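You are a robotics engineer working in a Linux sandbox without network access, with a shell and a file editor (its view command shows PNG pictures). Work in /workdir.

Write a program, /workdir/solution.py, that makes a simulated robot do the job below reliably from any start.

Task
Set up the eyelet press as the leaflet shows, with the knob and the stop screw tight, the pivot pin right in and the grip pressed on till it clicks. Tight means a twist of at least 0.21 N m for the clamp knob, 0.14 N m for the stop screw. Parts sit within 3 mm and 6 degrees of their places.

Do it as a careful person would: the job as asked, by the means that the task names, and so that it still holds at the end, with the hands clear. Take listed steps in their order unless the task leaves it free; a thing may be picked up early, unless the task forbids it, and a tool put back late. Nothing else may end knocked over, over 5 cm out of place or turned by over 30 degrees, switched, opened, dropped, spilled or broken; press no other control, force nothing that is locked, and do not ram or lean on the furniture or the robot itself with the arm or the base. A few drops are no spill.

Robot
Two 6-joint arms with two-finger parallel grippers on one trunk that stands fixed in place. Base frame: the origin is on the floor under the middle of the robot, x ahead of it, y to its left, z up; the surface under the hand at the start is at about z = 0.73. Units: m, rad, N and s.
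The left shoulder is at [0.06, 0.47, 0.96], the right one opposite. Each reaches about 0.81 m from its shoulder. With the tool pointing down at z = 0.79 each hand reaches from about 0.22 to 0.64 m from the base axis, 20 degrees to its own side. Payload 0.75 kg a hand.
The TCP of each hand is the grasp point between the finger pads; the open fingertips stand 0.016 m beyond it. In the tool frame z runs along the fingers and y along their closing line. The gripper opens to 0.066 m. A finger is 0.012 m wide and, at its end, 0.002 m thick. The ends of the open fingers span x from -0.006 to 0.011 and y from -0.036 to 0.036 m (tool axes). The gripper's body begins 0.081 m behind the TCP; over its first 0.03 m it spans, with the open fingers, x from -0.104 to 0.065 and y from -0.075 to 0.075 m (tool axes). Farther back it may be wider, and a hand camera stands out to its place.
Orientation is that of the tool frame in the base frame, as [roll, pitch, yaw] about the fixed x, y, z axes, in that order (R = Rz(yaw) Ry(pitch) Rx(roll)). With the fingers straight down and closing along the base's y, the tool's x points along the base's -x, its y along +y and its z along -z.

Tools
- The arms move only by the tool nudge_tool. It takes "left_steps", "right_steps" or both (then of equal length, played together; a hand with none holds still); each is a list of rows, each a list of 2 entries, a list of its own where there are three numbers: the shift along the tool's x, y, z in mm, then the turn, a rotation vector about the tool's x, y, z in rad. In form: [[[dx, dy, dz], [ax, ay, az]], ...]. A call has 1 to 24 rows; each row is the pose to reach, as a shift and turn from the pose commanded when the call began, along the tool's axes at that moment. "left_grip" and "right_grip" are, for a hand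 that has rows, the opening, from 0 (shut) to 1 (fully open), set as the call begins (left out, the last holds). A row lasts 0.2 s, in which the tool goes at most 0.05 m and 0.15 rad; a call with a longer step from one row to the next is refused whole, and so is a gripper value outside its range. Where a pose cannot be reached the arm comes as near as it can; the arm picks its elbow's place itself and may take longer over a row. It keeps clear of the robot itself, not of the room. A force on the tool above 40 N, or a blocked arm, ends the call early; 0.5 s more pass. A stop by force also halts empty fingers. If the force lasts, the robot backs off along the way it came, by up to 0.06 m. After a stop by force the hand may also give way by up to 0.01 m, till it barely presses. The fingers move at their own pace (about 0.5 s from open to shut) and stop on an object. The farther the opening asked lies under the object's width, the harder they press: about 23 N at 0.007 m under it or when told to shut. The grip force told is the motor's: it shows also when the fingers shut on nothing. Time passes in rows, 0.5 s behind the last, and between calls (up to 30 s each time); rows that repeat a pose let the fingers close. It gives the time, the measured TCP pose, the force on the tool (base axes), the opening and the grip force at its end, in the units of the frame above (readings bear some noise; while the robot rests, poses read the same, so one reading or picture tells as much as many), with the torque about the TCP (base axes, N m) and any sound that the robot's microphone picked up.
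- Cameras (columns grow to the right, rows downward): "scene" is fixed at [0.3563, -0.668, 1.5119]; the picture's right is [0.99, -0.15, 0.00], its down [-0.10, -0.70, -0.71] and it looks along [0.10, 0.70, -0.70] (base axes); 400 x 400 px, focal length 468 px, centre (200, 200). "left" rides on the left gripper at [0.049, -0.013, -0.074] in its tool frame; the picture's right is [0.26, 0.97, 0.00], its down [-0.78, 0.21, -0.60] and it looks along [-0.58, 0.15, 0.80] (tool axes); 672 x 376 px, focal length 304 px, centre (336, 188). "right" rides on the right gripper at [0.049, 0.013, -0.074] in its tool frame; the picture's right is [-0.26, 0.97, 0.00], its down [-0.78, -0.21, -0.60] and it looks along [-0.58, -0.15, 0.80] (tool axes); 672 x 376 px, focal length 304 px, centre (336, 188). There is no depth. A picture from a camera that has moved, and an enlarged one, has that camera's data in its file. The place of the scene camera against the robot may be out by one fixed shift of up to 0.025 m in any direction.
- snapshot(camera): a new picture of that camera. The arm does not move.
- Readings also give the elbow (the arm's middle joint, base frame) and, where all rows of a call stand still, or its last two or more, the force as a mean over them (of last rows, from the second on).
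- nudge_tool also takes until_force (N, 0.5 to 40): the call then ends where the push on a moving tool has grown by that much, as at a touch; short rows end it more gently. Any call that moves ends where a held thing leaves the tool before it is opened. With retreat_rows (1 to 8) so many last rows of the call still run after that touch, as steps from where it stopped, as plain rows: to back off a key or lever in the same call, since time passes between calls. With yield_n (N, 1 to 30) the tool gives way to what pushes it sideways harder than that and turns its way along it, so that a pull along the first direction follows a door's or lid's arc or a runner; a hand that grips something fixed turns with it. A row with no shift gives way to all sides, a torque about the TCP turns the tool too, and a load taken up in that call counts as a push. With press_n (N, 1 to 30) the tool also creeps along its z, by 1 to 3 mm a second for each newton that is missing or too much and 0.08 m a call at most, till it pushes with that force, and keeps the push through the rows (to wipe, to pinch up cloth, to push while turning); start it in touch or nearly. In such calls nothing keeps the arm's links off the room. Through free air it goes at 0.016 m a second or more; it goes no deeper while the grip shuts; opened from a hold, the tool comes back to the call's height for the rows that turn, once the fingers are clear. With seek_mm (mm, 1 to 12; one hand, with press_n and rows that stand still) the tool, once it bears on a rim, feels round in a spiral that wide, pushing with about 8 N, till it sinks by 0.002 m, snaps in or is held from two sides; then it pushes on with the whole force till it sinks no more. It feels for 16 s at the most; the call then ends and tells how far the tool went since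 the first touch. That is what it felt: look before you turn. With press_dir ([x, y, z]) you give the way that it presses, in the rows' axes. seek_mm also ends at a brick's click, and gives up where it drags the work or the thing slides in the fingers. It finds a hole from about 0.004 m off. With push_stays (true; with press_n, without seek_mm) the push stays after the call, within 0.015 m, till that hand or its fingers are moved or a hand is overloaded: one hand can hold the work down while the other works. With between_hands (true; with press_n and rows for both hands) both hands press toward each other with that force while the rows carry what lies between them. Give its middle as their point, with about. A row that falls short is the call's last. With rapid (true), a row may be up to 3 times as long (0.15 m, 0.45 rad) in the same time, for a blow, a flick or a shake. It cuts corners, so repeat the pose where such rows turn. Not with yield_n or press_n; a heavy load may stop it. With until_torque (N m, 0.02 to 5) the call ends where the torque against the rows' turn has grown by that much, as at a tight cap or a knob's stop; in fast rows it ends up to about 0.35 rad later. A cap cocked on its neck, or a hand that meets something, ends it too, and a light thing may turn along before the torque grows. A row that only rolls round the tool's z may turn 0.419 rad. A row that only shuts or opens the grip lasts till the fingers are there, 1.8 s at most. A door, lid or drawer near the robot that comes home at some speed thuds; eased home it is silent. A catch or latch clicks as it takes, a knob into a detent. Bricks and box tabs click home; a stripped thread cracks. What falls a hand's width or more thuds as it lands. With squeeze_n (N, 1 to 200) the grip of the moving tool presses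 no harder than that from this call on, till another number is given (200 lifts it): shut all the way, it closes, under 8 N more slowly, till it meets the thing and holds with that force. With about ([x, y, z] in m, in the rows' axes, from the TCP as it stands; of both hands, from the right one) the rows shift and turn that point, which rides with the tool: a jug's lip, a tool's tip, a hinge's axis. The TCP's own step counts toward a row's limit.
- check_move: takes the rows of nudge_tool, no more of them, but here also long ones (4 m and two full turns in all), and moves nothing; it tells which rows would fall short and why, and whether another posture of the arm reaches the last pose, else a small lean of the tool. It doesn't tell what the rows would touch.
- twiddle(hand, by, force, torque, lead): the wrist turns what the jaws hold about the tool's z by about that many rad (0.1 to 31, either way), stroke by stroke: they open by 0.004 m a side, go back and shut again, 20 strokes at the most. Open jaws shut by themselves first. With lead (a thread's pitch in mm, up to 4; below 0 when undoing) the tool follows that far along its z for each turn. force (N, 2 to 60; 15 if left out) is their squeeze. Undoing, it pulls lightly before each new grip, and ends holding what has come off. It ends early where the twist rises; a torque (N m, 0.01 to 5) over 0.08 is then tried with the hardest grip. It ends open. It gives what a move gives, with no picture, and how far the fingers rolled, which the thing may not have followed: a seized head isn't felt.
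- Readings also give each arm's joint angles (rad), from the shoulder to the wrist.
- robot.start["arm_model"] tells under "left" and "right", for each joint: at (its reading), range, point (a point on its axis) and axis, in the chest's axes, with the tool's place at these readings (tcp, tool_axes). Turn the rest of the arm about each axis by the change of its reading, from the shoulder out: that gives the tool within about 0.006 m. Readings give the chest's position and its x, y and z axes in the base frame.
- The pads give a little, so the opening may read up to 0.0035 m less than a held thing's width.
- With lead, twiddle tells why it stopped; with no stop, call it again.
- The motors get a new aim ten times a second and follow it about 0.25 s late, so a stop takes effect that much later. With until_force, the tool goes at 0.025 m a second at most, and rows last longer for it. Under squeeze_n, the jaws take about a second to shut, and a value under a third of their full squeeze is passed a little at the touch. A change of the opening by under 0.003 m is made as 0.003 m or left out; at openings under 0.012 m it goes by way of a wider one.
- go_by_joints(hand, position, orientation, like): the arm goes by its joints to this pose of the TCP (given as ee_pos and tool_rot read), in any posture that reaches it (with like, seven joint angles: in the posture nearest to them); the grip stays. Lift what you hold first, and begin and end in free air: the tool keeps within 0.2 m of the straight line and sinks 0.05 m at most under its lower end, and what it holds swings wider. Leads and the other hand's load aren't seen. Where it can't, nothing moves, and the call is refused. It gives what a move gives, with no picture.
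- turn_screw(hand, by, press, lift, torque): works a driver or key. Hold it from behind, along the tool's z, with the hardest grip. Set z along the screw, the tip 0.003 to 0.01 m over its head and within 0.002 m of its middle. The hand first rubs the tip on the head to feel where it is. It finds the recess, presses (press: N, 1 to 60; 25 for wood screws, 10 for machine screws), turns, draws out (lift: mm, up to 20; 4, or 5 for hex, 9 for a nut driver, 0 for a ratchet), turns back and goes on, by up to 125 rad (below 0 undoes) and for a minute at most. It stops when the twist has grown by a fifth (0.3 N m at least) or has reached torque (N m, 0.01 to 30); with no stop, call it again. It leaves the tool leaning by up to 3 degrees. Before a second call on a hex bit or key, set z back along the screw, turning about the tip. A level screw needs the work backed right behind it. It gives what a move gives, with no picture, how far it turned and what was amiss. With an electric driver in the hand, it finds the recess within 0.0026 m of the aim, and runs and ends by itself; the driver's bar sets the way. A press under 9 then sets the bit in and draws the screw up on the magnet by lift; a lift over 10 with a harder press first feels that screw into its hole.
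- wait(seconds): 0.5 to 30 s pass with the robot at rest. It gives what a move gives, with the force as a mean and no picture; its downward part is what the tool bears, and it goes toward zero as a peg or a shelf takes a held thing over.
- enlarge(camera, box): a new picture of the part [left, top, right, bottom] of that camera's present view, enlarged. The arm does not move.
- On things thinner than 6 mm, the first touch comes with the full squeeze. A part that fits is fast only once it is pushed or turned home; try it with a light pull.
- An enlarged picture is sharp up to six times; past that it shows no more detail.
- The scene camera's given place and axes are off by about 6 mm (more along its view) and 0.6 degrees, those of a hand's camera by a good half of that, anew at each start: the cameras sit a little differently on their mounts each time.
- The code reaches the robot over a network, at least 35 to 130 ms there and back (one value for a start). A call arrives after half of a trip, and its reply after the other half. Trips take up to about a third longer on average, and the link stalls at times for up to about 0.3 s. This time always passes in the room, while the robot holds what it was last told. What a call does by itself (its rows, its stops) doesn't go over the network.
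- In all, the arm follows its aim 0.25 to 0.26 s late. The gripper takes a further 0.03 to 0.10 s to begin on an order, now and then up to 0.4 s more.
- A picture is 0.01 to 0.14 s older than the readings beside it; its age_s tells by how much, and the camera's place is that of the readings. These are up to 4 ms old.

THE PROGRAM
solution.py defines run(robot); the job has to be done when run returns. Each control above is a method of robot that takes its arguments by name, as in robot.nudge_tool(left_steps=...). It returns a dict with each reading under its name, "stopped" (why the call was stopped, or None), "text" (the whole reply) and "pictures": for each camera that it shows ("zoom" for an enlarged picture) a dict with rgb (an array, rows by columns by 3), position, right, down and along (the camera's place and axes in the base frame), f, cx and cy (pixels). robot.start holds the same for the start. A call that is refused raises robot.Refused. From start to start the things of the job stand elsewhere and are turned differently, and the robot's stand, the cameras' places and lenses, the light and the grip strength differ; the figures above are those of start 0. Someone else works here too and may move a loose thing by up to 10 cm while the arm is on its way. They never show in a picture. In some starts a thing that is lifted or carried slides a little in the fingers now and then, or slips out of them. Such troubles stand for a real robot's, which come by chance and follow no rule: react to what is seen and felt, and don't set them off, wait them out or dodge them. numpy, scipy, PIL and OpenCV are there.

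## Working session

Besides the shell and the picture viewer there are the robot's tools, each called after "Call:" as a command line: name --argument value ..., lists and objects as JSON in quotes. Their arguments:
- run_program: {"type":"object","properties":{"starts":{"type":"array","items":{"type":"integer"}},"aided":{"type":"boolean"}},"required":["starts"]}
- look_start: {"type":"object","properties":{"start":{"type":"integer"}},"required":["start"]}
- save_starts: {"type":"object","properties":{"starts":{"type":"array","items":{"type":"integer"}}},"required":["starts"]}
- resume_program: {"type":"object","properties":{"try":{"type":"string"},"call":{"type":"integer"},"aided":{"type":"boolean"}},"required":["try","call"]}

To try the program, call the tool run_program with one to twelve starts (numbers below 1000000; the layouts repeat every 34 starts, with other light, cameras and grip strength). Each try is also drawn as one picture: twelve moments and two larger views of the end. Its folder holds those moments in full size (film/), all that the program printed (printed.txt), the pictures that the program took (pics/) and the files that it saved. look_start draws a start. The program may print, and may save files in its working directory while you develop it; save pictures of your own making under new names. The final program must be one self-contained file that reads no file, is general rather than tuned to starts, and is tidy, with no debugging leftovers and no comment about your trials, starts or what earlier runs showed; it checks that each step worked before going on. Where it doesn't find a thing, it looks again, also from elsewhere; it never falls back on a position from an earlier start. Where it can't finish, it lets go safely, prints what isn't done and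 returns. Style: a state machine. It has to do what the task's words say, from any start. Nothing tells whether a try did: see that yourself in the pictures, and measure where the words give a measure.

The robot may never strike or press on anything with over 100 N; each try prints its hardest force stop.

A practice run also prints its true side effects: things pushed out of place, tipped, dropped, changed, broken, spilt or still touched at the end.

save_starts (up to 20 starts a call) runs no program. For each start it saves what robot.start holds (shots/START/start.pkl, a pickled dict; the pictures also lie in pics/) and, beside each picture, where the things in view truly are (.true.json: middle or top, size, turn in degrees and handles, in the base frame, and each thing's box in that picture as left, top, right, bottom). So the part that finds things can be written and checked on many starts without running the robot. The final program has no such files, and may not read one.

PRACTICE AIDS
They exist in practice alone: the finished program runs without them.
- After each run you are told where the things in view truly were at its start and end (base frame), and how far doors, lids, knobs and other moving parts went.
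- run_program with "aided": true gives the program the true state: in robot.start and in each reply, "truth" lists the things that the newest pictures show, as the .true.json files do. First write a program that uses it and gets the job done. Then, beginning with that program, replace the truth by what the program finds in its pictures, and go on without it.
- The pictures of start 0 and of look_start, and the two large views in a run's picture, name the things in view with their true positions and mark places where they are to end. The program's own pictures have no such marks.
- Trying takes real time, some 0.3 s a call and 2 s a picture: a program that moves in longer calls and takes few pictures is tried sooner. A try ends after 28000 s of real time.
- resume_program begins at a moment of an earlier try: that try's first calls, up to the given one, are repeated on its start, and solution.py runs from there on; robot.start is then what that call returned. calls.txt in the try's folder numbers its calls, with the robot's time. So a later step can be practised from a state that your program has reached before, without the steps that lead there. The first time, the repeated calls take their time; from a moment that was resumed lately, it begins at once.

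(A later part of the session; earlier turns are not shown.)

View /workdir/pics/m1.png

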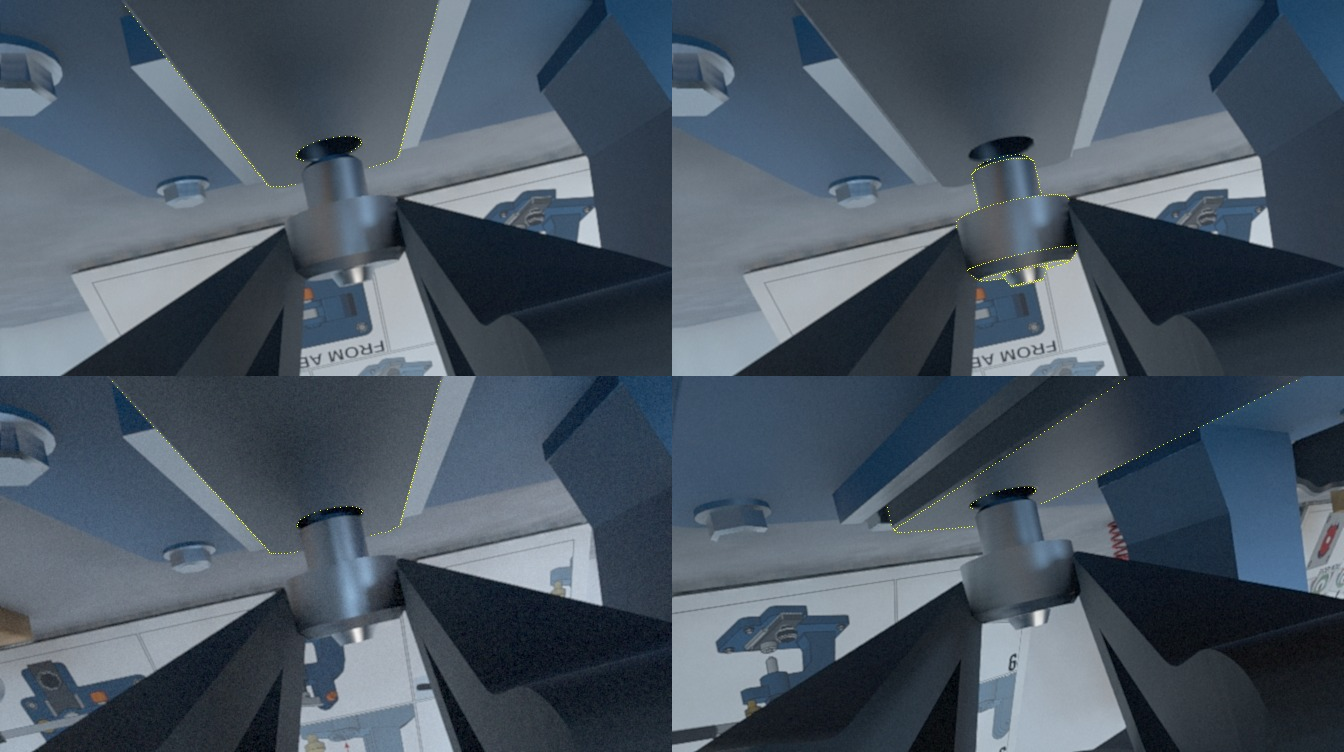

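```bash
cd /workdir && wc -l src/*.py && cat dev/t10.py && cat src/g_arm.py
```

```text
   148 src/a_base.py
   120 src/b_shape.py
   233 src/c_models.py
   228 src/d_vision.py
   180 src/e_plan.py
    88 src/f_calib.py
   176 src/g_arm.py
   200 src/h_find.py
   403 src/i_sight.py
   228 src/j_hold.py
   248 src/k_work.py
   203 src/l_fit.py
   113 src/m_secure.py
   244 src/n_job.py
  2812 total
def verdict(c):
    B=inv(c.calibration.press);out=[]
    for n in SEATS:
        t=DEV.truth.get(TN[n])
        if t: out.append('%s %s'%(n,np.round((apply(B,t['centre'])-middle(n,SEATS[n].T))/MM).astype(int)))
    note('VERDICT',*out)
class DevJob(Job):
    def fetching(self):
        if not hasattr(self,'dumped'): self.dumped=1;dump(self,'sur',DEV.truth)
        return Job.fetching(self)
    def checking(self):
        n=self.part
        try: return Job.checking(self)
        finally: tr(self,n)
def run(robot):
    robot=Spy(robot);c=DEV.cell=DevJob(robot)
    try: c.run()
    except Exception: note(traceback.format_exc());print('CRASH')
    verdict(c);note('END t',c.arms['left'].reply['time_s'],dict(c.troubles));dump(c,'end',DEV.truth);pickle.dump(DEV.moves,open('moves.pkl','wb'))
if start_no() in (2,15,16): PUSHES['grip']=(2,)


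# -------------------------------------------------------------------- arms

OPEN, EMPTY = 0.066, 0.0025
PINCH = np.array([0.002, 0, 0.008])
PARKED = np.array([-0.5, -0.5, 2.0, 0.0, 1.6, 0.0])
# A joint rests off its command by: a constant, a share of its load, its friction, and friction that grows with the load.
LAG = np.array([[0, 0, 4, 0], [4, 2.6, 11, 1.4], [0, 2.2, 4, 1.8], [0, 8, 4.5, 3], [0, 6, 6, 2], [0, 0, 5, 0]]) * MM
LAG_SPREAD = np.array([[1, 0, 1, 0], [3, 0.7, 3, 0.4], [4, 1.5, 3, 0.8], [1, 3, 1, 2], [1, 4, 1, 2], [1, 1, 1, 1]]) * MM
STIFFNESS = np.array([90, 135, 200, 40, 80, 14])
LAG_NOISE = np.array([1.3, 1.7, 2.2, 3.5, 3.0, 3.5]) * MM
MASSES = {"shoe": 0.2, "ram": 0.15, "lever": 0.2}


class Trouble(Exception):
    """A step did not go as planned."""


def joint_load(hand, q, held):
    """Torque about each joint of the arm's weight and that of the part it holds, if any."""
    P, axes, T = joint_frames(hand, q)
    lumps = [(2, 0.8, 0.3 * P[1] + 0.7 * P[2]), (3, 0.75, (P[2] + P[4]) / 2), (5, 0.12, P[4] + 0.045 * T[:3, 2]),
             (6, 0.7, apply(T, (-0.012, 0, -0.11)))]
    if held:
        lumps.append((6, MASSES.get(held[0], 0.03), middle(held[0], T @ held[1])))
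    torque = np.zeros(6)
    for last, mass, centre in lumps:
        torque[:last] += 9.81 * mass * np.cross(centre - P[:last], axes[:last])[:, 2]
    return torque


class Arm:
    """One arm. It is told true joint angles and leads its soft joints by as much as they lag."""

    def __init__(self, robot, hand, calibration, held):
        self.robot, self.hand, self.calibration, self.held = robot, hand, calibration, held
        self.lag, self.doubt = LAG.copy(), np.array([np.diag(s ** 2) for s in LAG_SPREAD])
        self.way, self.command, self.opening, self.told, self.heard = np.zeros(6), None, OPEN, OPEN, ""
        self.read(robot.start)
        self.aim, self.stated_mount, self.looks = self.q, CAMERA[hand], 0

    def read(self, reply):
        self.reply, self.width = reply, round(float(reply[self.hand + "_grip_width"]), 4)
        R = Rotation.from_euler("xyz", reply[self.hand + "_tool_rot"]).as_matrix()
        self.q, self.stated = np.delete(reply[self.hand + "_joint angles"], 2), pose(R, reply[self.hand + "_ee_pos"])
        self.read_pose(self.stated)
        self.heard += " ".join(line for line in reply.get("text", "").splitlines() if line.startswith("heard"))

    def clicked(self):
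        return "snap" in self.heard or "click" in self.heard

    def read_pose(self, T):
        q = inverse(self.hand, T, self.q)
        if q is not None and np.abs(q - self.q).max() < 0.2:
            self.q = q

    def read_camera(self, picture):
        """Takes a later reading of the arm from the camera's pose that is stated with a picture."""
        axes = np.c_[picture["right"], picture["down"], picture["along"]]
        camera, self.looks = pose(Rotation.from_matrix(axes).as_matrix(), picture["position"]), self.looks + 1
        self.stated_mount = blend(self.stated_mount, inv(self.stated) @ camera, 1 / self.looks)
        self.read_pose(camera @ inv(self.stated_mount))

    def angles(self):
        return self.calibration.true_angles(self.hand, self.q)

    def tool(self):
        return forward(self.hand, self.angles())

    def camera(self):
        return self.tool() @ self.calibration.mount[self.hand]

    def lag_terms(self, q, way):
        load = joint_load(self.hand, q, self.held.get(self.hand))
        return np.c_[np.ones(6), load, -way, -way * np.abs(load)]

    def jump(self, command):
        """Sets the motors' command outright."""
        T = forward(self.hand, command)
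        self.read(self.robot.go_by_joints(hand=self.hand, position=T[:3, 3].tolist(), like=np.insert(command, 2, 0).tolist(),
                                          orientation=Rotation.from_matrix(T[:3, :3]).as_euler("xyz").tolist()))
        self.command, self.aim, self.way = command, self.q, np.zeros(6)

    def relax(self):
        """Commands the arm to where it is, so that it presses on nothing."""
        self.jump(self.q - (self.lag_terms(self.q, np.zeros(6)) * self.lag).sum(1))

    def send(self, commands, **options):
        """Plays motor commands as rows, once the fingers have moved; tells why they were cut short, if they were."""
        if self.command is None:
            self.relax()
        poses, last = [self.command] * int(self.opening != self.told), self.command
        self.told = self.opening
        for command in commands:
            d, w = gap(forward(self.hand, last), forward(self.hand, command))
            n = int(max(norm(d) / 0.045, norm(w) / 0.135)) + 1
            poses += list(np.linspace(last, command, n + 1)[1:])
            last = command
        for first in range(0, len(poses), 24):
            back, batch = inv(forward(self.hand, self.command)), poses[first:first + 24]
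            steps = [back @ forward(self.hand, q) for q in batch]
            rows = [[(T[:3, 3] / MM).tolist(), rotvec(T[:3, :3]).tolist()] for T in steps]
            self.read(self.robot.nudge_tool(**{self.hand + "_steps": rows, self.hand + "_grip": self.opening / OPEN}, **options))
            self.command = batch[-1]
            reason = self.reply["stopped"]
            if reason:
                self.relax()
                return reason
        return None

    def follow(self, path, pace=0.035, free=True, push=(0, 0, 0), **options):
        """Goes through true postures, so far a row; a free move, one that touches nothing, teaches the lag."""
        start = self.q if free else self.aim
        commands, last = [], start
        for posture in path:
            posture = self.calibration.motor_angles(self.hand, posture)
            n = int(norm((posture - last) * LEVERS) / pace) + 1
            for q in np.linspace(last, posture, n + 1)[1:]:
                way = np.clip(self.way + (posture - last) / n / LAG_NOISE, -1, 1)
                if np.abs(way - self.way)[:3].max() > 1 and norm(posture - last) / n > 0.006:
                    here = q - (posture - last) / n
                    commands.append(here - (self.lag_terms(here, 0.8 * way) * self.lag).sum(1))
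                self.way = way
                commands.append(q - (self.lag_terms(q, way) * self.lag).sum(1))
            last = posture
        points, axes, T = joint_frames(self.hand, last)
        commands = list(commands + np.dot(push, twists(points, axes, apply(T, PINCH))[:3]) / STIFFNESS)
        end, self.aim = commands.pop(), last
        before = commands[-1] if commands else end if self.command is None else self.command
        reason = self.send(commands + [before + (end - before) * s for s in (0.6, 0.88, 1, 1)], **options)
        if free and reason:
            raise Trouble("the " + self.hand + " arm was stopped: " + str(reason))
        if free:
            self.learn(norm(last - start))
        return reason

    def learn(self, travel):
        terms = self.lag_terms(self.q, self.way)
        for j in range(6):
            self.doubt[j, 0, 0] += (LAG_SPREAD[j, 0] * (0.35 + min(travel, 1))) ** 2
            gain = self.doubt[j] @ terms[j] / (terms[j] @ self.doubt[j] @ terms[j] + LAG_NOISE[j] ** 2)
            self.lag[j] += gain * np.clip(self.q[j] - self.aim[j], -0.015, 0.015)
            self.doubt[j] -= np.outer(gain, terms[j] @ self.doubt[j])
        self.lag = np.clip(self.lag, LAG - 5 * LAG_SPREAD, LAG + 5 * LAG_SPREAD)

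    def postures(self, poses, start=None):
        """True joint angles along straight lines through the poses."""
        q = self.calibration.true_angles(self.hand, self.aim) if start is None else start
        path, last = [], forward(self.hand, q)
        for T in poses:
            d, w = gap(last, T)
            n = int(max(norm(d) / 0.015, norm(w) / 0.1)) + 1
            for i in range(1, n + 1):
                ahead = inverse(self.hand, blend(last, T, i / n), q)
                if ahead is None or np.abs(ahead - q).max() > 0.9 or not comfortable(ahead, -0.08):
                    raise Trouble("the " + self.hand + " arm cannot follow a line")
                path.append(q := ahead)
            last = T
        return path

    def line(self, *poses, pace=0.008, free=True, **options):
        return self.follow(self.postures(poses, self.angles() if free else None), pace, free, **options)

    def settle(self, T, point=(0, 0, 0.008), limit=0.0006, tries=5):
        """Repeats a move until a point of the tool is within limit (one, or one for each base axis) of its place."""
        for _ in range(tries):
            if norm((apply(T, point) - apply(self.tool(), point)) / limit) < 1 and norm(gap(T, self.tool())[1]) < DEG:
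                return
            self.line(T)

    def grip(self, opening, squeeze=200):
        if self.command is None:
            self.relax()
        self.opening = min(opening, OPEN)
        self.send([self.command], squeeze_n=squeeze)
```

```bash
cd /workdir && cat src/l_fit.py
```

```text
# ------------------------------------------------------------------- fitting

COARSE_TO_FINE = (14, 8, 5, 3, 2, 1.5)
BLOCKED = 0.0028
# From so far above its seat the ram slides down by itself, whereas it would jam if it were drawn out.
GUIDED = 0.065
# The lever goes in nose down, clear of the ram.
DIP = 3 * DEG


class Fitter(Handler):
    """Brings parts into their seats."""

    def __init__(self, robot):
        super().__init__(robot)
        self.drift, self.drift_doubt, self.at_seat = np.zeros(3), np.eye(3), None

    def target(self, stance, distance):
        """The tool's pose that holds the part so far before its seat.

        An arm that bears down on a rim skids away from its shoulder, so a part is lowered a little to the near side of its hole.
        """
        name = self.held[stance.hand][0]
        seat, frame = SEATS[name], self.frame(name)
        P = seat.before(frame, distance)
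        T = self.carried(stance.hand, turned(P, frame[:3, 0] * -DIP * (name == "lever"), P[:3, 3]), stance.T)
        skid = unit((T[:3, 3] - SHOULDER[stance.hand]) * (1, 1, 0)) * -seat.way[2] * 0.0008 * (distance > seat.rim - 0.0046)
        return shifted(T, self.drift - skid)

    def misfit(self, hand):
        """How far the held part is from its seat: along its way in, and across it."""
        name, G = self.held[hand]
        frame, seat = self.frame(name), SEATS[name]
        way, place = frame[:3, :3] @ seat.way, shifted(frame @ seat.T, self.drift)
        d = gap(matched(name, self.arms[hand].tool() @ G, place), place)[0]
        return d @ way, d - way * (d @ way)

    def fit_near(self, eye, view, name, T, point):
        """Fits a thing whose turn is known well in an enlarged picture; gives a point's shift and its covariance."""
        prior, others = pinned(spread(0.0015, 0.006), T, point), self.screens(eye, [name])
        fit = max((fit_edges(SHAPES[name], T, [view], prior, others, widths) for widths in (COARSE_TO_FINE, COARSE_TO_FINE[2:])), key=merit)
        ray = unit(point - view.T[:3, 3])
        cover = fit.doubt(point, 0.006) + np.outer(ray, ray) * 0.0005 ** 2 + np.eye(3) * 0.0001 ** 2
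        shift = apply(fit.T @ inv(T), point) - point
        note("  near", eye, name, merit(fit), fit.count, shift @ self.calibration.press[:3, :3] / MM, np.sqrt(np.diag(cover)) / MM)
        show("near_" + name, view, [(SHAPES[name], fit.T)], others)
        return (shift, cover) if merit(fit) > 0.4 and view.inside(view.project(point)[0]) else (np.zeros(3), np.eye(3))

    def gauge_lever(self, hand, view):
        """Finds in a side view how far the lever sticks out of the fingers, which that hand's own camera cannot tell."""
        tool, others = self.arms[hand].tool(), self.screens(OTHER[hand], ["lever"])
        T = tool @ self.held[hand][1]
        fits = [fit_edges(SHAPES["lever"], shifted(T, T[:3, 2] * d * MM), [view], spread(0.002, 0.01), others, (6, 4, 2.5, 1.5), most=300)
                for d in range(-21, 22, 3)]
        fit = max(fits, key=lambda f: merit(f) - 3 * norm(gap(T, f.T)[0]))
        note("gauge", merit(fit), fit.count, gap(T, fit.T)[0] @ T[:3, :3] / MM, np.round([merit(f) for f in fits], 2))
        show("gauge", view, [(SHAPES["lever"], fit.T)], others)
        if merit(fit) > 0.5:
            self.held[hand] = ("lever", inv(tool) @ shifted(T, T[:3, 2] * (gap(T, fit.T)[0] @ T[:3, 2])))

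    def sight_seat(self, hand, eye):
        """Sees a held part and its seat in one picture, and so learns how far the arm's readings drift from the truth."""
        name, G = self.held[hand]
        seat, frame = SEATS[name], self.frame(name)
        mouth, tip = seat.before(frame, seat.rim)[:3, 3], matched(name, self.arms[hand].tool() @ G, frame @ seat.T)[:3, 3]
        centre = middle(name, self.arms[hand].tool() @ G)
        view = self.look(eye, (mouth + centre) / 2, max(0.036, norm(mouth - centre) / 2 + 0.02))
        if eye == hand:
            self.check_held(hand, view)
        elif not self.sight_press(eye, [self.look(eye), view]):
            return
        elif name == "lever":
            self.gauge_lever(hand, view.crop(tip, 0.04, 2500))
        host, host_doubt = self.fit_near(eye, view, seat.host, self.things.get(seat.host, self.calibration.press), mouth)
        part, part_doubt = self.fit_near(eye, view, name, self.arms[hand].tool() @ self.held[hand][1], tip)
        gain = self.drift_doubt @ np.linalg.inv(self.drift_doubt + host_doubt + part_doubt)
        self.drift = self.drift + gain @ (host - part - self.drift)
        self.drift_doubt = self.drift_doubt - gain @ self.drift_doubt + np.eye(3) * 0.0002 ** 2
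        note("drift", self.drift @ frame[:3, :3] / MM, "off", -self.misfit(hand)[1] @ frame[:3, :3] / MM)

    def broadside(self, hand, name, point):
        """The side from which a hand can well look across a part's way in."""
        side = unit((SHOULDER[hand] - point) * (1, 1, 0)) + 0.65 * EZ
        way = self.frame(name)[:3, :3] @ SEATS[name].way * (1, 1, 0)
        return side - 0.8 * way * (side @ way)

    def watch(self, hand):
        """Brings the other hand's camera to where it sees the held part's way in from another side."""
        name, other = self.held[hand][0], OTHER[hand]
        mouth = SEATS[name].before(self.frame(name), SEATS[name].entry + 0.004)[:3, 3]
        return other == self.steadying or self.visit(other, mouth, 0.17, self.broadside(other, name, mouth), without=[name], room=0.03)

    def push(self, stance, distance, force=0.0):
        """Moves the held part toward a place on its way in, leaning on it with a force; tells whether the arm was stopped."""
        name = self.held[stance.hand][0]
        way = self.frame(name)[:3, :3] @ SEATS[name].way
        stopped = self.arms[stance.hand].line(self.target(stance, distance), free=False, pace=0.004, push=way * force)
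        along, across = self.misfit(stance.hand)
        note("step", distance / MM, force, along / MM, -across @ self.calibration.press[:3, :3] / MM)
        self.check_grip(stance.hand)
        if along < distance + BLOCKED:
            self.drift = self.drift - 0.3 * across * (1, 1, name != "lever")
        return bool(stopped)

    def advance(self, stance):
        """Moves a lined-up part in by steps, a little harder where it sticks; tells whether it went straight in."""
        name, lined_up = self.held[stance.hand][0], self.drift
        last = SEATS[name].release - 0.002
        first = max(SEATS[name].rim - 0.0045, last)
        for distance in np.linspace(first, last, math.ceil((first - last) / 0.009) + 1):
            forces = {"spring": (0,), "knob": (0, 1.5), "lever": (0,) if distance == first else (0, 3), "pin": (0, 4, 7)}
            for force in forces.get(name, (0, 4)):
                if self.push(stance, distance, force) or norm(self.drift - lined_up) > 0.0025:
                    return False
                if self.misfit(stance.hand)[0] < max(distance, last + 0.0017) + BLOCKED:
                    break
            else:
                return False
        return True

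    def centre_knob(self, stance):
        """Brings the knob, and the shoe's hole in which it hangs, right over the thread, so that it can drop in by itself.

        A knob that meets its thread off centre jumps into line and knocks the die out of the shoe.
        """
        hand, arm, press, thread = stance.hand, self.arms[stance.hand], self.calibration.press, SEATS["knob"].T[:3, 3]
        prior, hover = spread((0.003, 0.001, 0.0002), (0.002, 0.002, 0.02), press[:3, :3]), 0.013
        for attempt in range(30):
            views = [self.look(hand, apply(press, (-0.04, 0, 0.02)), 0.055)]
            self.check_held(hand, views[0])
            foot = fit_edges(SHAPES["press"], press, views, spread(0.002, 0.005), self.screens(hand, ["press"]), COARSE_TO_FINE[1:]).T
            shoe = fit_edges(SHAPES["shoe"], foot @ SEATS["shoe"].T, views, prior, self.screens(hand, ["shoe"]), COARSE_TO_FINE[1:])
            hole = (apply(shoe.T, (-0.06, 0, 0)) - apply(foot, thread)) * (1, 1, 0) * (merit(shoe) > 0.4)
            tip = (arm.tool() @ self.held[hand][1])[:3, 3] - apply(foot, thread) - EZ * hover
            note("centre", merit(shoe), hole @ press[:3, :3] / MM, tip @ press[:3, :3] / MM)
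            if max(norm(tip[:2]), norm(hole) - 0.0005) < 0.00042 + 0.000015 * attempt:
                return stance
            self.drift = self.drift - 0.35 * (tip + hole / 2 * (norm(hole) > 0.0009))
            T = self.target(stance, hover)
            arm.line(shifted(T, EZ * 0.002), T, free=False, pace=0.004)
        return None

    def catch(self, stance):
        """Gives a screw a short turn in the mouth of its thread; gives the stance after it if a light pull shows that it has caught."""
        hand, space = stance.hand, self.spaces(self.held[stance.hand][0])[stance.hand]
        for angle in (24, 15, 8):
            after = stance.screwed(angle * DEG)
            if after.cost < math.inf:
                after.check(space)
            if after.cost < stance.cost + 4:
                break
        else:
            after.opening, after.back = stance.opening, stance.back
        self.push(after, THREAD - 0.0018)
        height = self.misfit(hand)[0]
        self.push(after, height + 0.0036)
        self.check_held(hand)
        if self.misfit(hand)[0] > height + 0.0014:
            return None
        self.push(after, height)
        return after

    def cradle(self, stance):
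        """Sets the lever's nose on the floor between the cheeks and slides it to the back, where its eye lines up with their holes."""
        arm = self.arms[stance.hand]
        for depth in (0.001, 0.002, 0.003, 0.004, 0.005):
            arm.line(shifted(self.target(stance, 0.002), -EZ * depth), free=False, pace=0.004)
            note("cradle", depth / MM, self.misfit(stance.hand)[0] / MM, -self.misfit(stance.hand)[1][2] / MM)
            if self.misfit(stance.hand)[1][2] > 0.001:
                break
        arm.line(shifted(self.target(stance, -0.002), -EZ * depth), free=False, pace=0.004)
        note("cradle", self.misfit(stance.hand)[0] / MM, -self.misfit(stance.hand)[1][2] / MM)
        return stance

    def insert(self, stance):
        """Lines a held part up by sight and moves it in, anew whenever it meets the rim; gives the stance in which it ends."""
        hand, arm, name = stance.hand, self.arms[stance.hand], self.held[stance.hand][0]
        seat, watched = SEATS[name], None
        finish = {"knob": self.centre_knob, "screw": self.catch, "lever": self.cradle}.get(name, lambda same: same)
        self.drift, self.drift_doubt, arm.heard = np.zeros(3), np.eye(3) * 0.001 ** 2, ""
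        self.park(OTHER[hand])
        self.travel(hand, inverse(hand, shifted(stance.T, stance.place.exits[-1])))
        self.sight_press(hand, [self.look(hand)])
        self.check_held(hand)
        arm.line(self.target(stance, seat.entry))
        self.way_out[hand], self.at_seat = (stance.T, stance.place.exits[0], stance.opening), name
        for attempt in range(10):
            self.sight_seat(hand, hand)
            if watched is None and (attempt or name == "lever" or np.trace(self.drift_doubt) > 0.0015 ** 2):
                watched = self.watch(hand)
            if watched:
                self.sight_seat(hand, OTHER[hand])
            self.drift = self.drift + self.rng.normal(size=3) * 0.0001 * max(attempt - 3, 0)
            arm.settle(self.target(stance, seat.entry), self.held[hand][1][:3, 3], 0.0009, 3)
            if self.advance(stance) and (after := finish(stance)):
                return after
            if name == "ram" and self.misfit(hand)[0] < GUIDED:
                return stance
            back = self.frame(name)[:3, :3] @ seat.way * (self.misfit(hand)[0] - seat.entry)
            arm.line(shifted(arm.tool(), back), free=False, pace=0.006)
        raise Trouble("the " + name + " does not go in")
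```

```bash
cd /workdir && cat src/n_job.py src/m_secure.py
```

```text
# ------------------------------------------------------------------- the job

# The forces with which a part is pushed home while it is held, and afterwards with the fingertips.
PUSHES = {"shoe": (3,), "pin": (4, 7, 10), "grip": (4, 8, 11, 14)}
POKES = {"shoe": (1.5, 3), "pin": (2, 5, 9), "grip": range(4, 35, 3)}
# The part that, once fitted, keeps another from being taken out.
LOCKS = {"shoe": "knob", "die": "ram", "spring": "ram", "ram": "lever"}
PATIENCE = 14


class Job(Finisher):
    """The state machine: each state does one step and gives the state that follows."""

    def __init__(self, robot):
        super().__init__(robot)
        self.part, self.moving, self.hand, self.stances = "shoe", None, "left", {}
        self.secured, self.checked, self.unseen, self.unfelt, self.unwanted = set(), set(), set(), set(), set()
        self.calibrated, self.reviewed = False, False
        self.searches, self.pokes, self.troubles = (collections.Counter() for _ in range(3))

    def run(self):
        state = self.calibrating
        while state:
            note("STATE", state.__name__, self.part)
            try:
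                state = state()
            except Exception as trouble:
                print("Trouble while fitting the", self.part + ":", str(trouble)[:60])
                note("TROUBLE", trouble, "" if isinstance(trouble, Trouble) else traceback.format_exc())
                self.troubles[self.part] += 1
                state = self.recovering
            if state and self.troubles[self.part] > PATIENCE:
                state = self.finishing

    def calibrating(self):
        views = []
        for hand in HANDS:
            self.park(OTHER[hand])
            self.find_press(hand)
            self.things = dict.fromkeys(("clutter", "backdrop"), self.calibration.press)
            views += self.calibrate(hand)
        self.things["leaflet"] = leaflet_pose(views, self.calibration.press)
        self.calibrated = True
        return self.choosing

    def missing(self):
        """The things that are to be looked for: all for a while, and the part that is due until it is found."""
        return [name for name in BOARDS[::-1] + tuple(SEATS) if name not in self.things and not self.holder(name)
                and (self.searches[name] < 2 or name in (self.part, MATES.get(self.part)))]

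    def choosing(self):
        """Goes through the parts in the leaflet's order, and at the end checks them all once more."""
        due = [name for name in SEATS if name not in self.checked]
        if not due and not self.reviewed:
            self.checked, self.reviewed = set(), True
            return self.choosing
        if not due:
            return self.finishing
        self.part = "pin" if self.steadying else due[0]
        if self.part in self.placed:
            return self.checking
        if self.missing():
            self.unwanted = set(SEATS)
        self.unwanted = {name for name in self.unwanted if self.holder(name)}
        if self.unwanted:
            return self.unloading
        if self.missing():
            return self.searching
        self.things.pop("clutter", None)
        return self.fetching

    def searching(self):
        """Looks for what is missing; a part that got lost may also have dropped back to where it was, or into its seat."""
        names = self.missing()
        name = names[0]
        names = [name] if name in BOARDS else names
        if name in self.last_seen:
            places = [self.last_seen[name]] + [stance.place.P for part, stance in self.pickups.items() if part == name]
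            places += [self.things[board] @ T for part, (board, T) in STOWED.items() if part == name and board in self.things]
            if not any(self.confirm(name, Fit(T)) for T in places[:2]):
                self.survey(names, middle(name, places[0]), 0.07 * (1 + self.searches[name]))
        else:
            centre = apply(self.calibration.press, (-0.05, -0.25 if name == "rest" else 0.24, 0))
            self.survey(names, centre, 0.17 * (1 + self.searches[name]))
        for sought in names:
            self.searches[sought] = 0 if sought in self.things else self.searches[sought] + 1
        if name in self.things:
            return self.choosing
        self.troubles[self.part] += 2 * (name in (self.part, MATES.get(self.part)))
        if name == self.part != "lever" and name in self.last_seen:
            self.things[name] = self.frame(name) @ SEATS[name].T
            self.placed.add(name)
        raise Trouble("the " + name + " was not found")

    def next_moves(self):
        """The part to handle now and its stances. The pin has to be in hand before the lever goes to its seat."""
        if self.part != "lever":
            return self.plan_past_others(self.part)
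        if self.holder("pin"):
            chain = self.plan("pin")
            return self.plan_past_others("lever") if len(chain) == 1 else ("pin", chain)
        name, chain = self.plan_past_others("lever")
        return self.plan_past_others("pin") if name == "lever" and 0 < len(chain) < 3 else (name, chain)

    def fetching(self):
        """Makes the next move toward holding the part that is due before its seat; a mate that finds no way books its stance first."""
        self.moving, chain = self.next_moves()
        note("PLAN", self.moving, " | ".join("%s c%.1f+%.1f t%.0f" % (s.hand[0], s.cost, s.hold.cost, math.acos(min(1, -s.T[2, 2])) / DEG) for s in chain))
        if not chain:
            self.unwanted, self.booked = set(SEATS), {}
            self.make_room(self.moving)
            if self.moving in MATES:
                self.plan(self.moving)
            raise Trouble("there is no way to handle the " + self.moving)
        self.hand, self.stances[self.moving] = chain[0].hand, chain[0]
        if chain[0].place.seated:
            return self.inserting
        if self.holder(self.moving):
            self.put(chain[0])
        else:
            self.troubles[self.part] += 0.25
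            self.take(self.moving, chain[0])
            self.unwanted = set() if chain[-1].place.seated else {self.moving}
        return self.choosing

    def unloading(self):
        """Lays a held part on a clear spot of the bench, or else puts it back where it was; the ram would roll if it were dropped."""
        self.steadying, self.moving = None, max(self.unwanted)
        hand = self.holder(self.moving)
        self.withdraw(hand)
        for drop in (0,) if self.moving == "ram" else (0, 0.003, 0.008):
            if chain := self.plan(self.moving, aside=True, drop=drop):
                break
        self.check_grip(hand)
        self.put(chain[0] if chain else self.pickups[self.moving])
        return self.choosing

    def inserting(self):
        self.stances[self.part] = self.insert(self.stances[self.part])
        if self.part != "lever":
            return self.releasing
        self.steadying = self.hand
        self.arms[self.hand].relax()
        return self.choosing

    def releasing(self):
        """Pushes the part home, if it is one that is pushed, and lets go of it."""
        arm, stance = self.arms[self.hand], self.stances[self.part]
        for force in PUSHES.get(self.part, ()):
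            if arm.clicked() or self.part == "pin" and self.misfit(self.hand)[0] < 0.0008:
                break
            self.push(stance, 0, force)
        self.placed.add(self.part)
        self.secured = self.secured | {self.part} if arm.clicked() and self.part == "grip" else self.secured - {self.part}
        self.let_go(stance)
        self.checked -= {"die"} if self.part == "knob" else set()
        return self.choosing

    def checking(self):
        """Looks whether the part sits as it should, and decides what it still needs."""
        name = self.part
        self.unseen.discard(name)
        locked = LOCKS.get(name) in self.placed
        if not self.measure(name, self.hand, 0.0022 if locked else math.inf):
            if locked or name in self.secured - {"shoe", "pin"} or self.reviewed and name == "lever":
                self.checked.add(name)
                self.unseen.add(name)
                return self.choosing
            undone = {name, "pin", "grip"} if name == "lever" else {name}
            self.placed, self.checked = self.placed - undone, self.checked - undone
            self.forget(name)
            raise Trouble("the " + name + " is not in its seat")
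        if self.steadying and self.shortfall(name) < 0.014:
            self.part, self.hand, self.steadying = "lever", self.steadying, None
            return self.releasing
        if name not in self.secured:
            if name in TWISTS:
                return self.tightening
            if name == "grip" or name in POKES and self.shortfall(name) > 0.0007:
                return self.pressing
        if self.shortfall(name) > (0.0014 if name in (*TWISTS, "pin") else 0.0022):
            self.secured.discard(name)
            self.placed -= {name} - set(TWISTS) - set(POKES)
            raise Trouble("the " + name + " is not right in")
        self.checked.add(name)
        if name == "die" and "knob" not in self.placed and self.shortfall("shoe") > 0.0007:
            self.checked.remove("shoe")
            self.secured.discard("shoe")
        return self.choosing

    def tightening(self):
        """Tightens a thread, and once more if the joints' friction hid the twist the first time."""
        if self.tighten(self.part):
            self.unfelt.discard(self.part)
        elif self.part not in self.unfelt:
            self.unfelt.add(self.part)
            return self.checking
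        self.secured |= {self.part, SEATS[self.part].host}
        self.checked -= {"die"} if self.part == "knob" else set()
        return self.checking

    def pressing(self):
        """Presses the part home with the fingertips, harder each time that it has to be done again."""
        self.pokes[self.part] += 1
        if not self.poke(self.part, np.minimum(np.multiply(POKES[self.part], self.pokes[self.part]), 34)) and self.part == "grip":
            raise Trouble("the grip has not clicked")
        self.secured.add(self.part)
        return self.checking

    def recovering(self):
        """Finds out what the hands still hold and gets them clear; the part that gave trouble will be taken up afresh."""
        for hand, (name, _) in list(self.held.items()):
            self.arms[hand].grip(0)
            if self.arms[hand].width < EMPTY:
                self.things[name] = self.arms[hand].tool() @ self.held.pop(hand)[1]
                if name == self.at_seat != "lever":
                    self.placed.add(name)
                else:
                    self.forget(name)
        if self.steadying and not (self.holder("lever") and "pin" in self.placed):
            self.steadying, self.unwanted = None, set(MATES)
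        self.unwanted.add(self.moving)
        self.checked -= {SEATS[self.part].host} - self.secured
        for hand in set(HANDS) - {self.steadying}:
            self.withdraw(hand)
        return self.choosing if self.calibrated else self.calibrating

    def finishing(self):
        """Lays down what the hands still hold, takes them clear of the press and reports."""
        self.steadying = None
        for hand in HANDS * 2:
            try:
                if hand in self.held:
                    self.unwanted = {self.held[hand][0]}
                    self.unloading()
                self.park(hand)
            except Exception as trouble:
                print("The", hand, "hand was held up on its way clear:", trouble)
                self.held.pop(hand, None)
                self.arms[hand].opening = OPEN
        due = [name for name in SEATS if name not in self.checked - self.unseen - self.unfelt]
        print("Not fitted, or not confirmed: " + ", ".join(due) if due else "The press is set up.")


# ------------------------------------------------------ checking and securing

class Finisher(Fitter):
    """Checks parts that are in their seats, and drives them home."""

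    def shortfall(self, name):
        """How far a part in its seat still has to go."""
        return (SEATS[name].T[:3, 3] - apply(inv(self.frame(name)), self.things[name][:3, 3])) @ SEATS[name].way

    def fit_seated(self, hand, name, views, least, within=math.inf):
        """Fits a part on the line of its way in; tells whether it is there, straight and within so much of its seat."""
        shape, seat, frame, others = SHAPES[name], SEATS[name], self.frame(name), self.screens(hand, [name])
        turn = (0.005, 0.005, 0.015) if name == "shoe" else (0.03, 0.03, 0.6 if name in SPINS else 0.03)
        prior = spread(0.0003 if name == "lever" else 0.0008 + 0.004 * np.abs(seat.way), turn, frame[:3, :3])
        rough = views[-1].crop(middle(name, frame @ seat.T), shape.radius + 0.025, 2200)
        distances = (0,) if name == "lever" else (0, 0.003, 0.006, 0.009, self.shortfall(name))
        starts = [spun(seat.before(frame, d), a * DEG) for d in distances if d < within for a in SPINS.get(name, (0,))]
        fits = [(fit_edges(shape, T, [rough], prior, others, (4, 3, 2), most=300), T) for T in starts]
        fit, start = max(fits, key=lambda pair: pair[0].support)
        fit = fit_edges(shape, fit.T, views, prior, others, (3, 2, 1.3), start)
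        off = gap(frame @ seat.T, fit.T)[0] @ frame[:3, :3]
        astray = max(norm(np.cross(off, seat.way)), off @ seat.way)
        straight = astray < 0.003 and norm(swing(start[:3, 2], fit.T[:3, 2])) < 6 * DEG
        there = merit(fit) > least and straight and -off @ seat.way < within
        note("seated", name, merit(fit), fit.count, off / MM, swing(start[:3, 2], fit.T[:3, 2]) / DEG, colour_share(name, fit.T, views[-1], self.neutral[hand]))
        show("seated_" + name, views[-1], [(shape, fit.T)], others)
        if there:
            self.things[name] = fit.T
        return there

    def measure(self, name, hand, within):
        """Sees a part and the press in the same pictures, from other sides if need be; tells whether it is in its seat."""
        seat = SEATS[name]
        place = self.frame(name) @ seat.T
        spot = apply(place, (-0.05, 0, 0.012) if name == "shoe" else EZ * PINCHES[name][0][0] * MM)
        for eye in [eye for eye in (hand, OTHER[hand], hand) if eye != self.steadying]:
            side = self.broadside(eye, name, spot) + self.rng.normal(size=3) * 0.1
            self.park(OTHER[eye])
            if self.visit(eye, spot, 0.18 + SHAPES[name].radius / 2, side, without=SEATS, room=0.025):
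                views = [self.look(eye), self.look(eye, middle(name, place), SHAPES[name].radius + 0.025)]
                framed = self.sight_press(eye, views) and (seat.host == "press" or self.fit_seated(eye, seat.host, views, 0.4))
                if framed and self.fit_seated(eye, name, views, 0.54, within):
                    return True
        return False

    def stroke(self, sweep, height, squeeze):
        """Grips a head, turns it through a sweep, opens and turns back; tells the turns made and the twist felt at their end."""
        hand, arm = sweep[0].hand, self.arms[sweep[0].hand]
        path = arm.postures([shifted(stance.T, EZ * height) for stance in sweep])
        arm.opening = 0
        arm.follow(path[1:], pace=1, free=False, push=-EZ, squeeze_n=squeeze)
        reached = int(np.argmin([norm(q - arm.angles()) for q in path]))
        twist = (arm.reply[hand + "_torque"] + np.cross(gap(sweep[0].place.P, arm.tool())[0], arm.reply[hand + "_ft_force"]))[2]
        note("stroke", height / MM, reached, len(path) - 1, arm.width / MM, twist, arm.reply[hand + "_torque"][2], arm.reply[hand + "_ft_force"])
        if abs(arm.width - sweep[0].hold.width) > 0.005:
            raise Trouble("the fingers missed the head that they were to turn")
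        arm.opening = sweep[0].opening
        arm.follow(path[max(reached - 1, 0)::-1], pace=1, squeeze_n=200)
        return reached / (len(path) - 1) * (len(sweep) - 1) * NOTCH / 360, twist

    def tighten(self, name):
        """Runs a thread down with a grip that slips before it strips; tells whether the twist grew by as much as is asked."""
        sweep = best_sweep(name, self.calibration.press @ SEATS[name].T, self.spaces(name))
        if not sweep:
            raise Trouble("there is no way to turn the " + name)
        hand, arm, height = sweep[0].hand, self.arms[sweep[0].hand], self.shortfall(name)
        height = THREAD if height > THREAD - 0.002 else height
        T = shifted(sweep[0].T, EZ * height)
        self.park(OTHER[hand])
        self.withdraw(hand)
        arm.opening = sweep[0].opening = sweep[0].hold.width + 0.012
        self.travel(hand, inverse(hand, shifted(T, -T[:3, 2] * 0.04)))
        self.sight_press(hand, [self.look(hand)])
        self.way_out[hand] = (T, -T[:3, 2] * 0.04, arm.opening)
        arm.settle(T, PINCH, 0.001)
        loose, felt = [0.1], 0
        while height > (-0.3 if felt > 1 else -1.5) * PITCH:
            turns, twist = self.stroke(sweep, max(height, 0), 22 if height > PITCH else 30)
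            height -= max(turns, 0.05) * PITCH
            if height > PITCH:
                loose.append(twist)
            else:
                felt += twist - np.median(loose) > TWISTS[name]
        self.withdraw(hand)
        return felt > 0

    def poke(self, name, forces):
        """Presses a part home with shut fingertips, harder and harder; tells whether it clicked."""
        stance = best_poke(name, self.things[name], self.spaces(name))
        if stance is None:
            self.make_room(name)
            return False
        hand, arm, out = stance.hand, self.arms[stance.hand], stance.place.exits[0]
        self.park(OTHER[hand])
        self.withdraw(hand)
        arm.opening = 0
        self.travel(hand, inverse(hand, shifted(stance.T, out)))
        self.way_out[hand] = (stance.T, out, 0)
        arm.settle(shifted(stance.T, unit(out) * 0.003), limit=0.001)
        T, arm.heard = shifted(stance.T, -unit(out) * self.shortfall(name)), ""
        aim = T
        for force in forces:
            stopped = arm.line(aim, free=False, pace=0.003, push=-unit(out) * force)
            stray = gap(arm.tool(), T)[0]
            note("poke", force, -stray @ self.calibration.press[:3, :3] / MM, np.array(arm.reply[hand + "_ft_force"]) @ self.calibration.press[:3, :3])
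            if stopped or arm.clicked() or norm(stray) > 0.007:
                break
            aim = shifted(aim, stray - unit(out) * (stray @ unit(out)))
        arm.relax()
        self.withdraw(hand)
        return arm.clicked()
```

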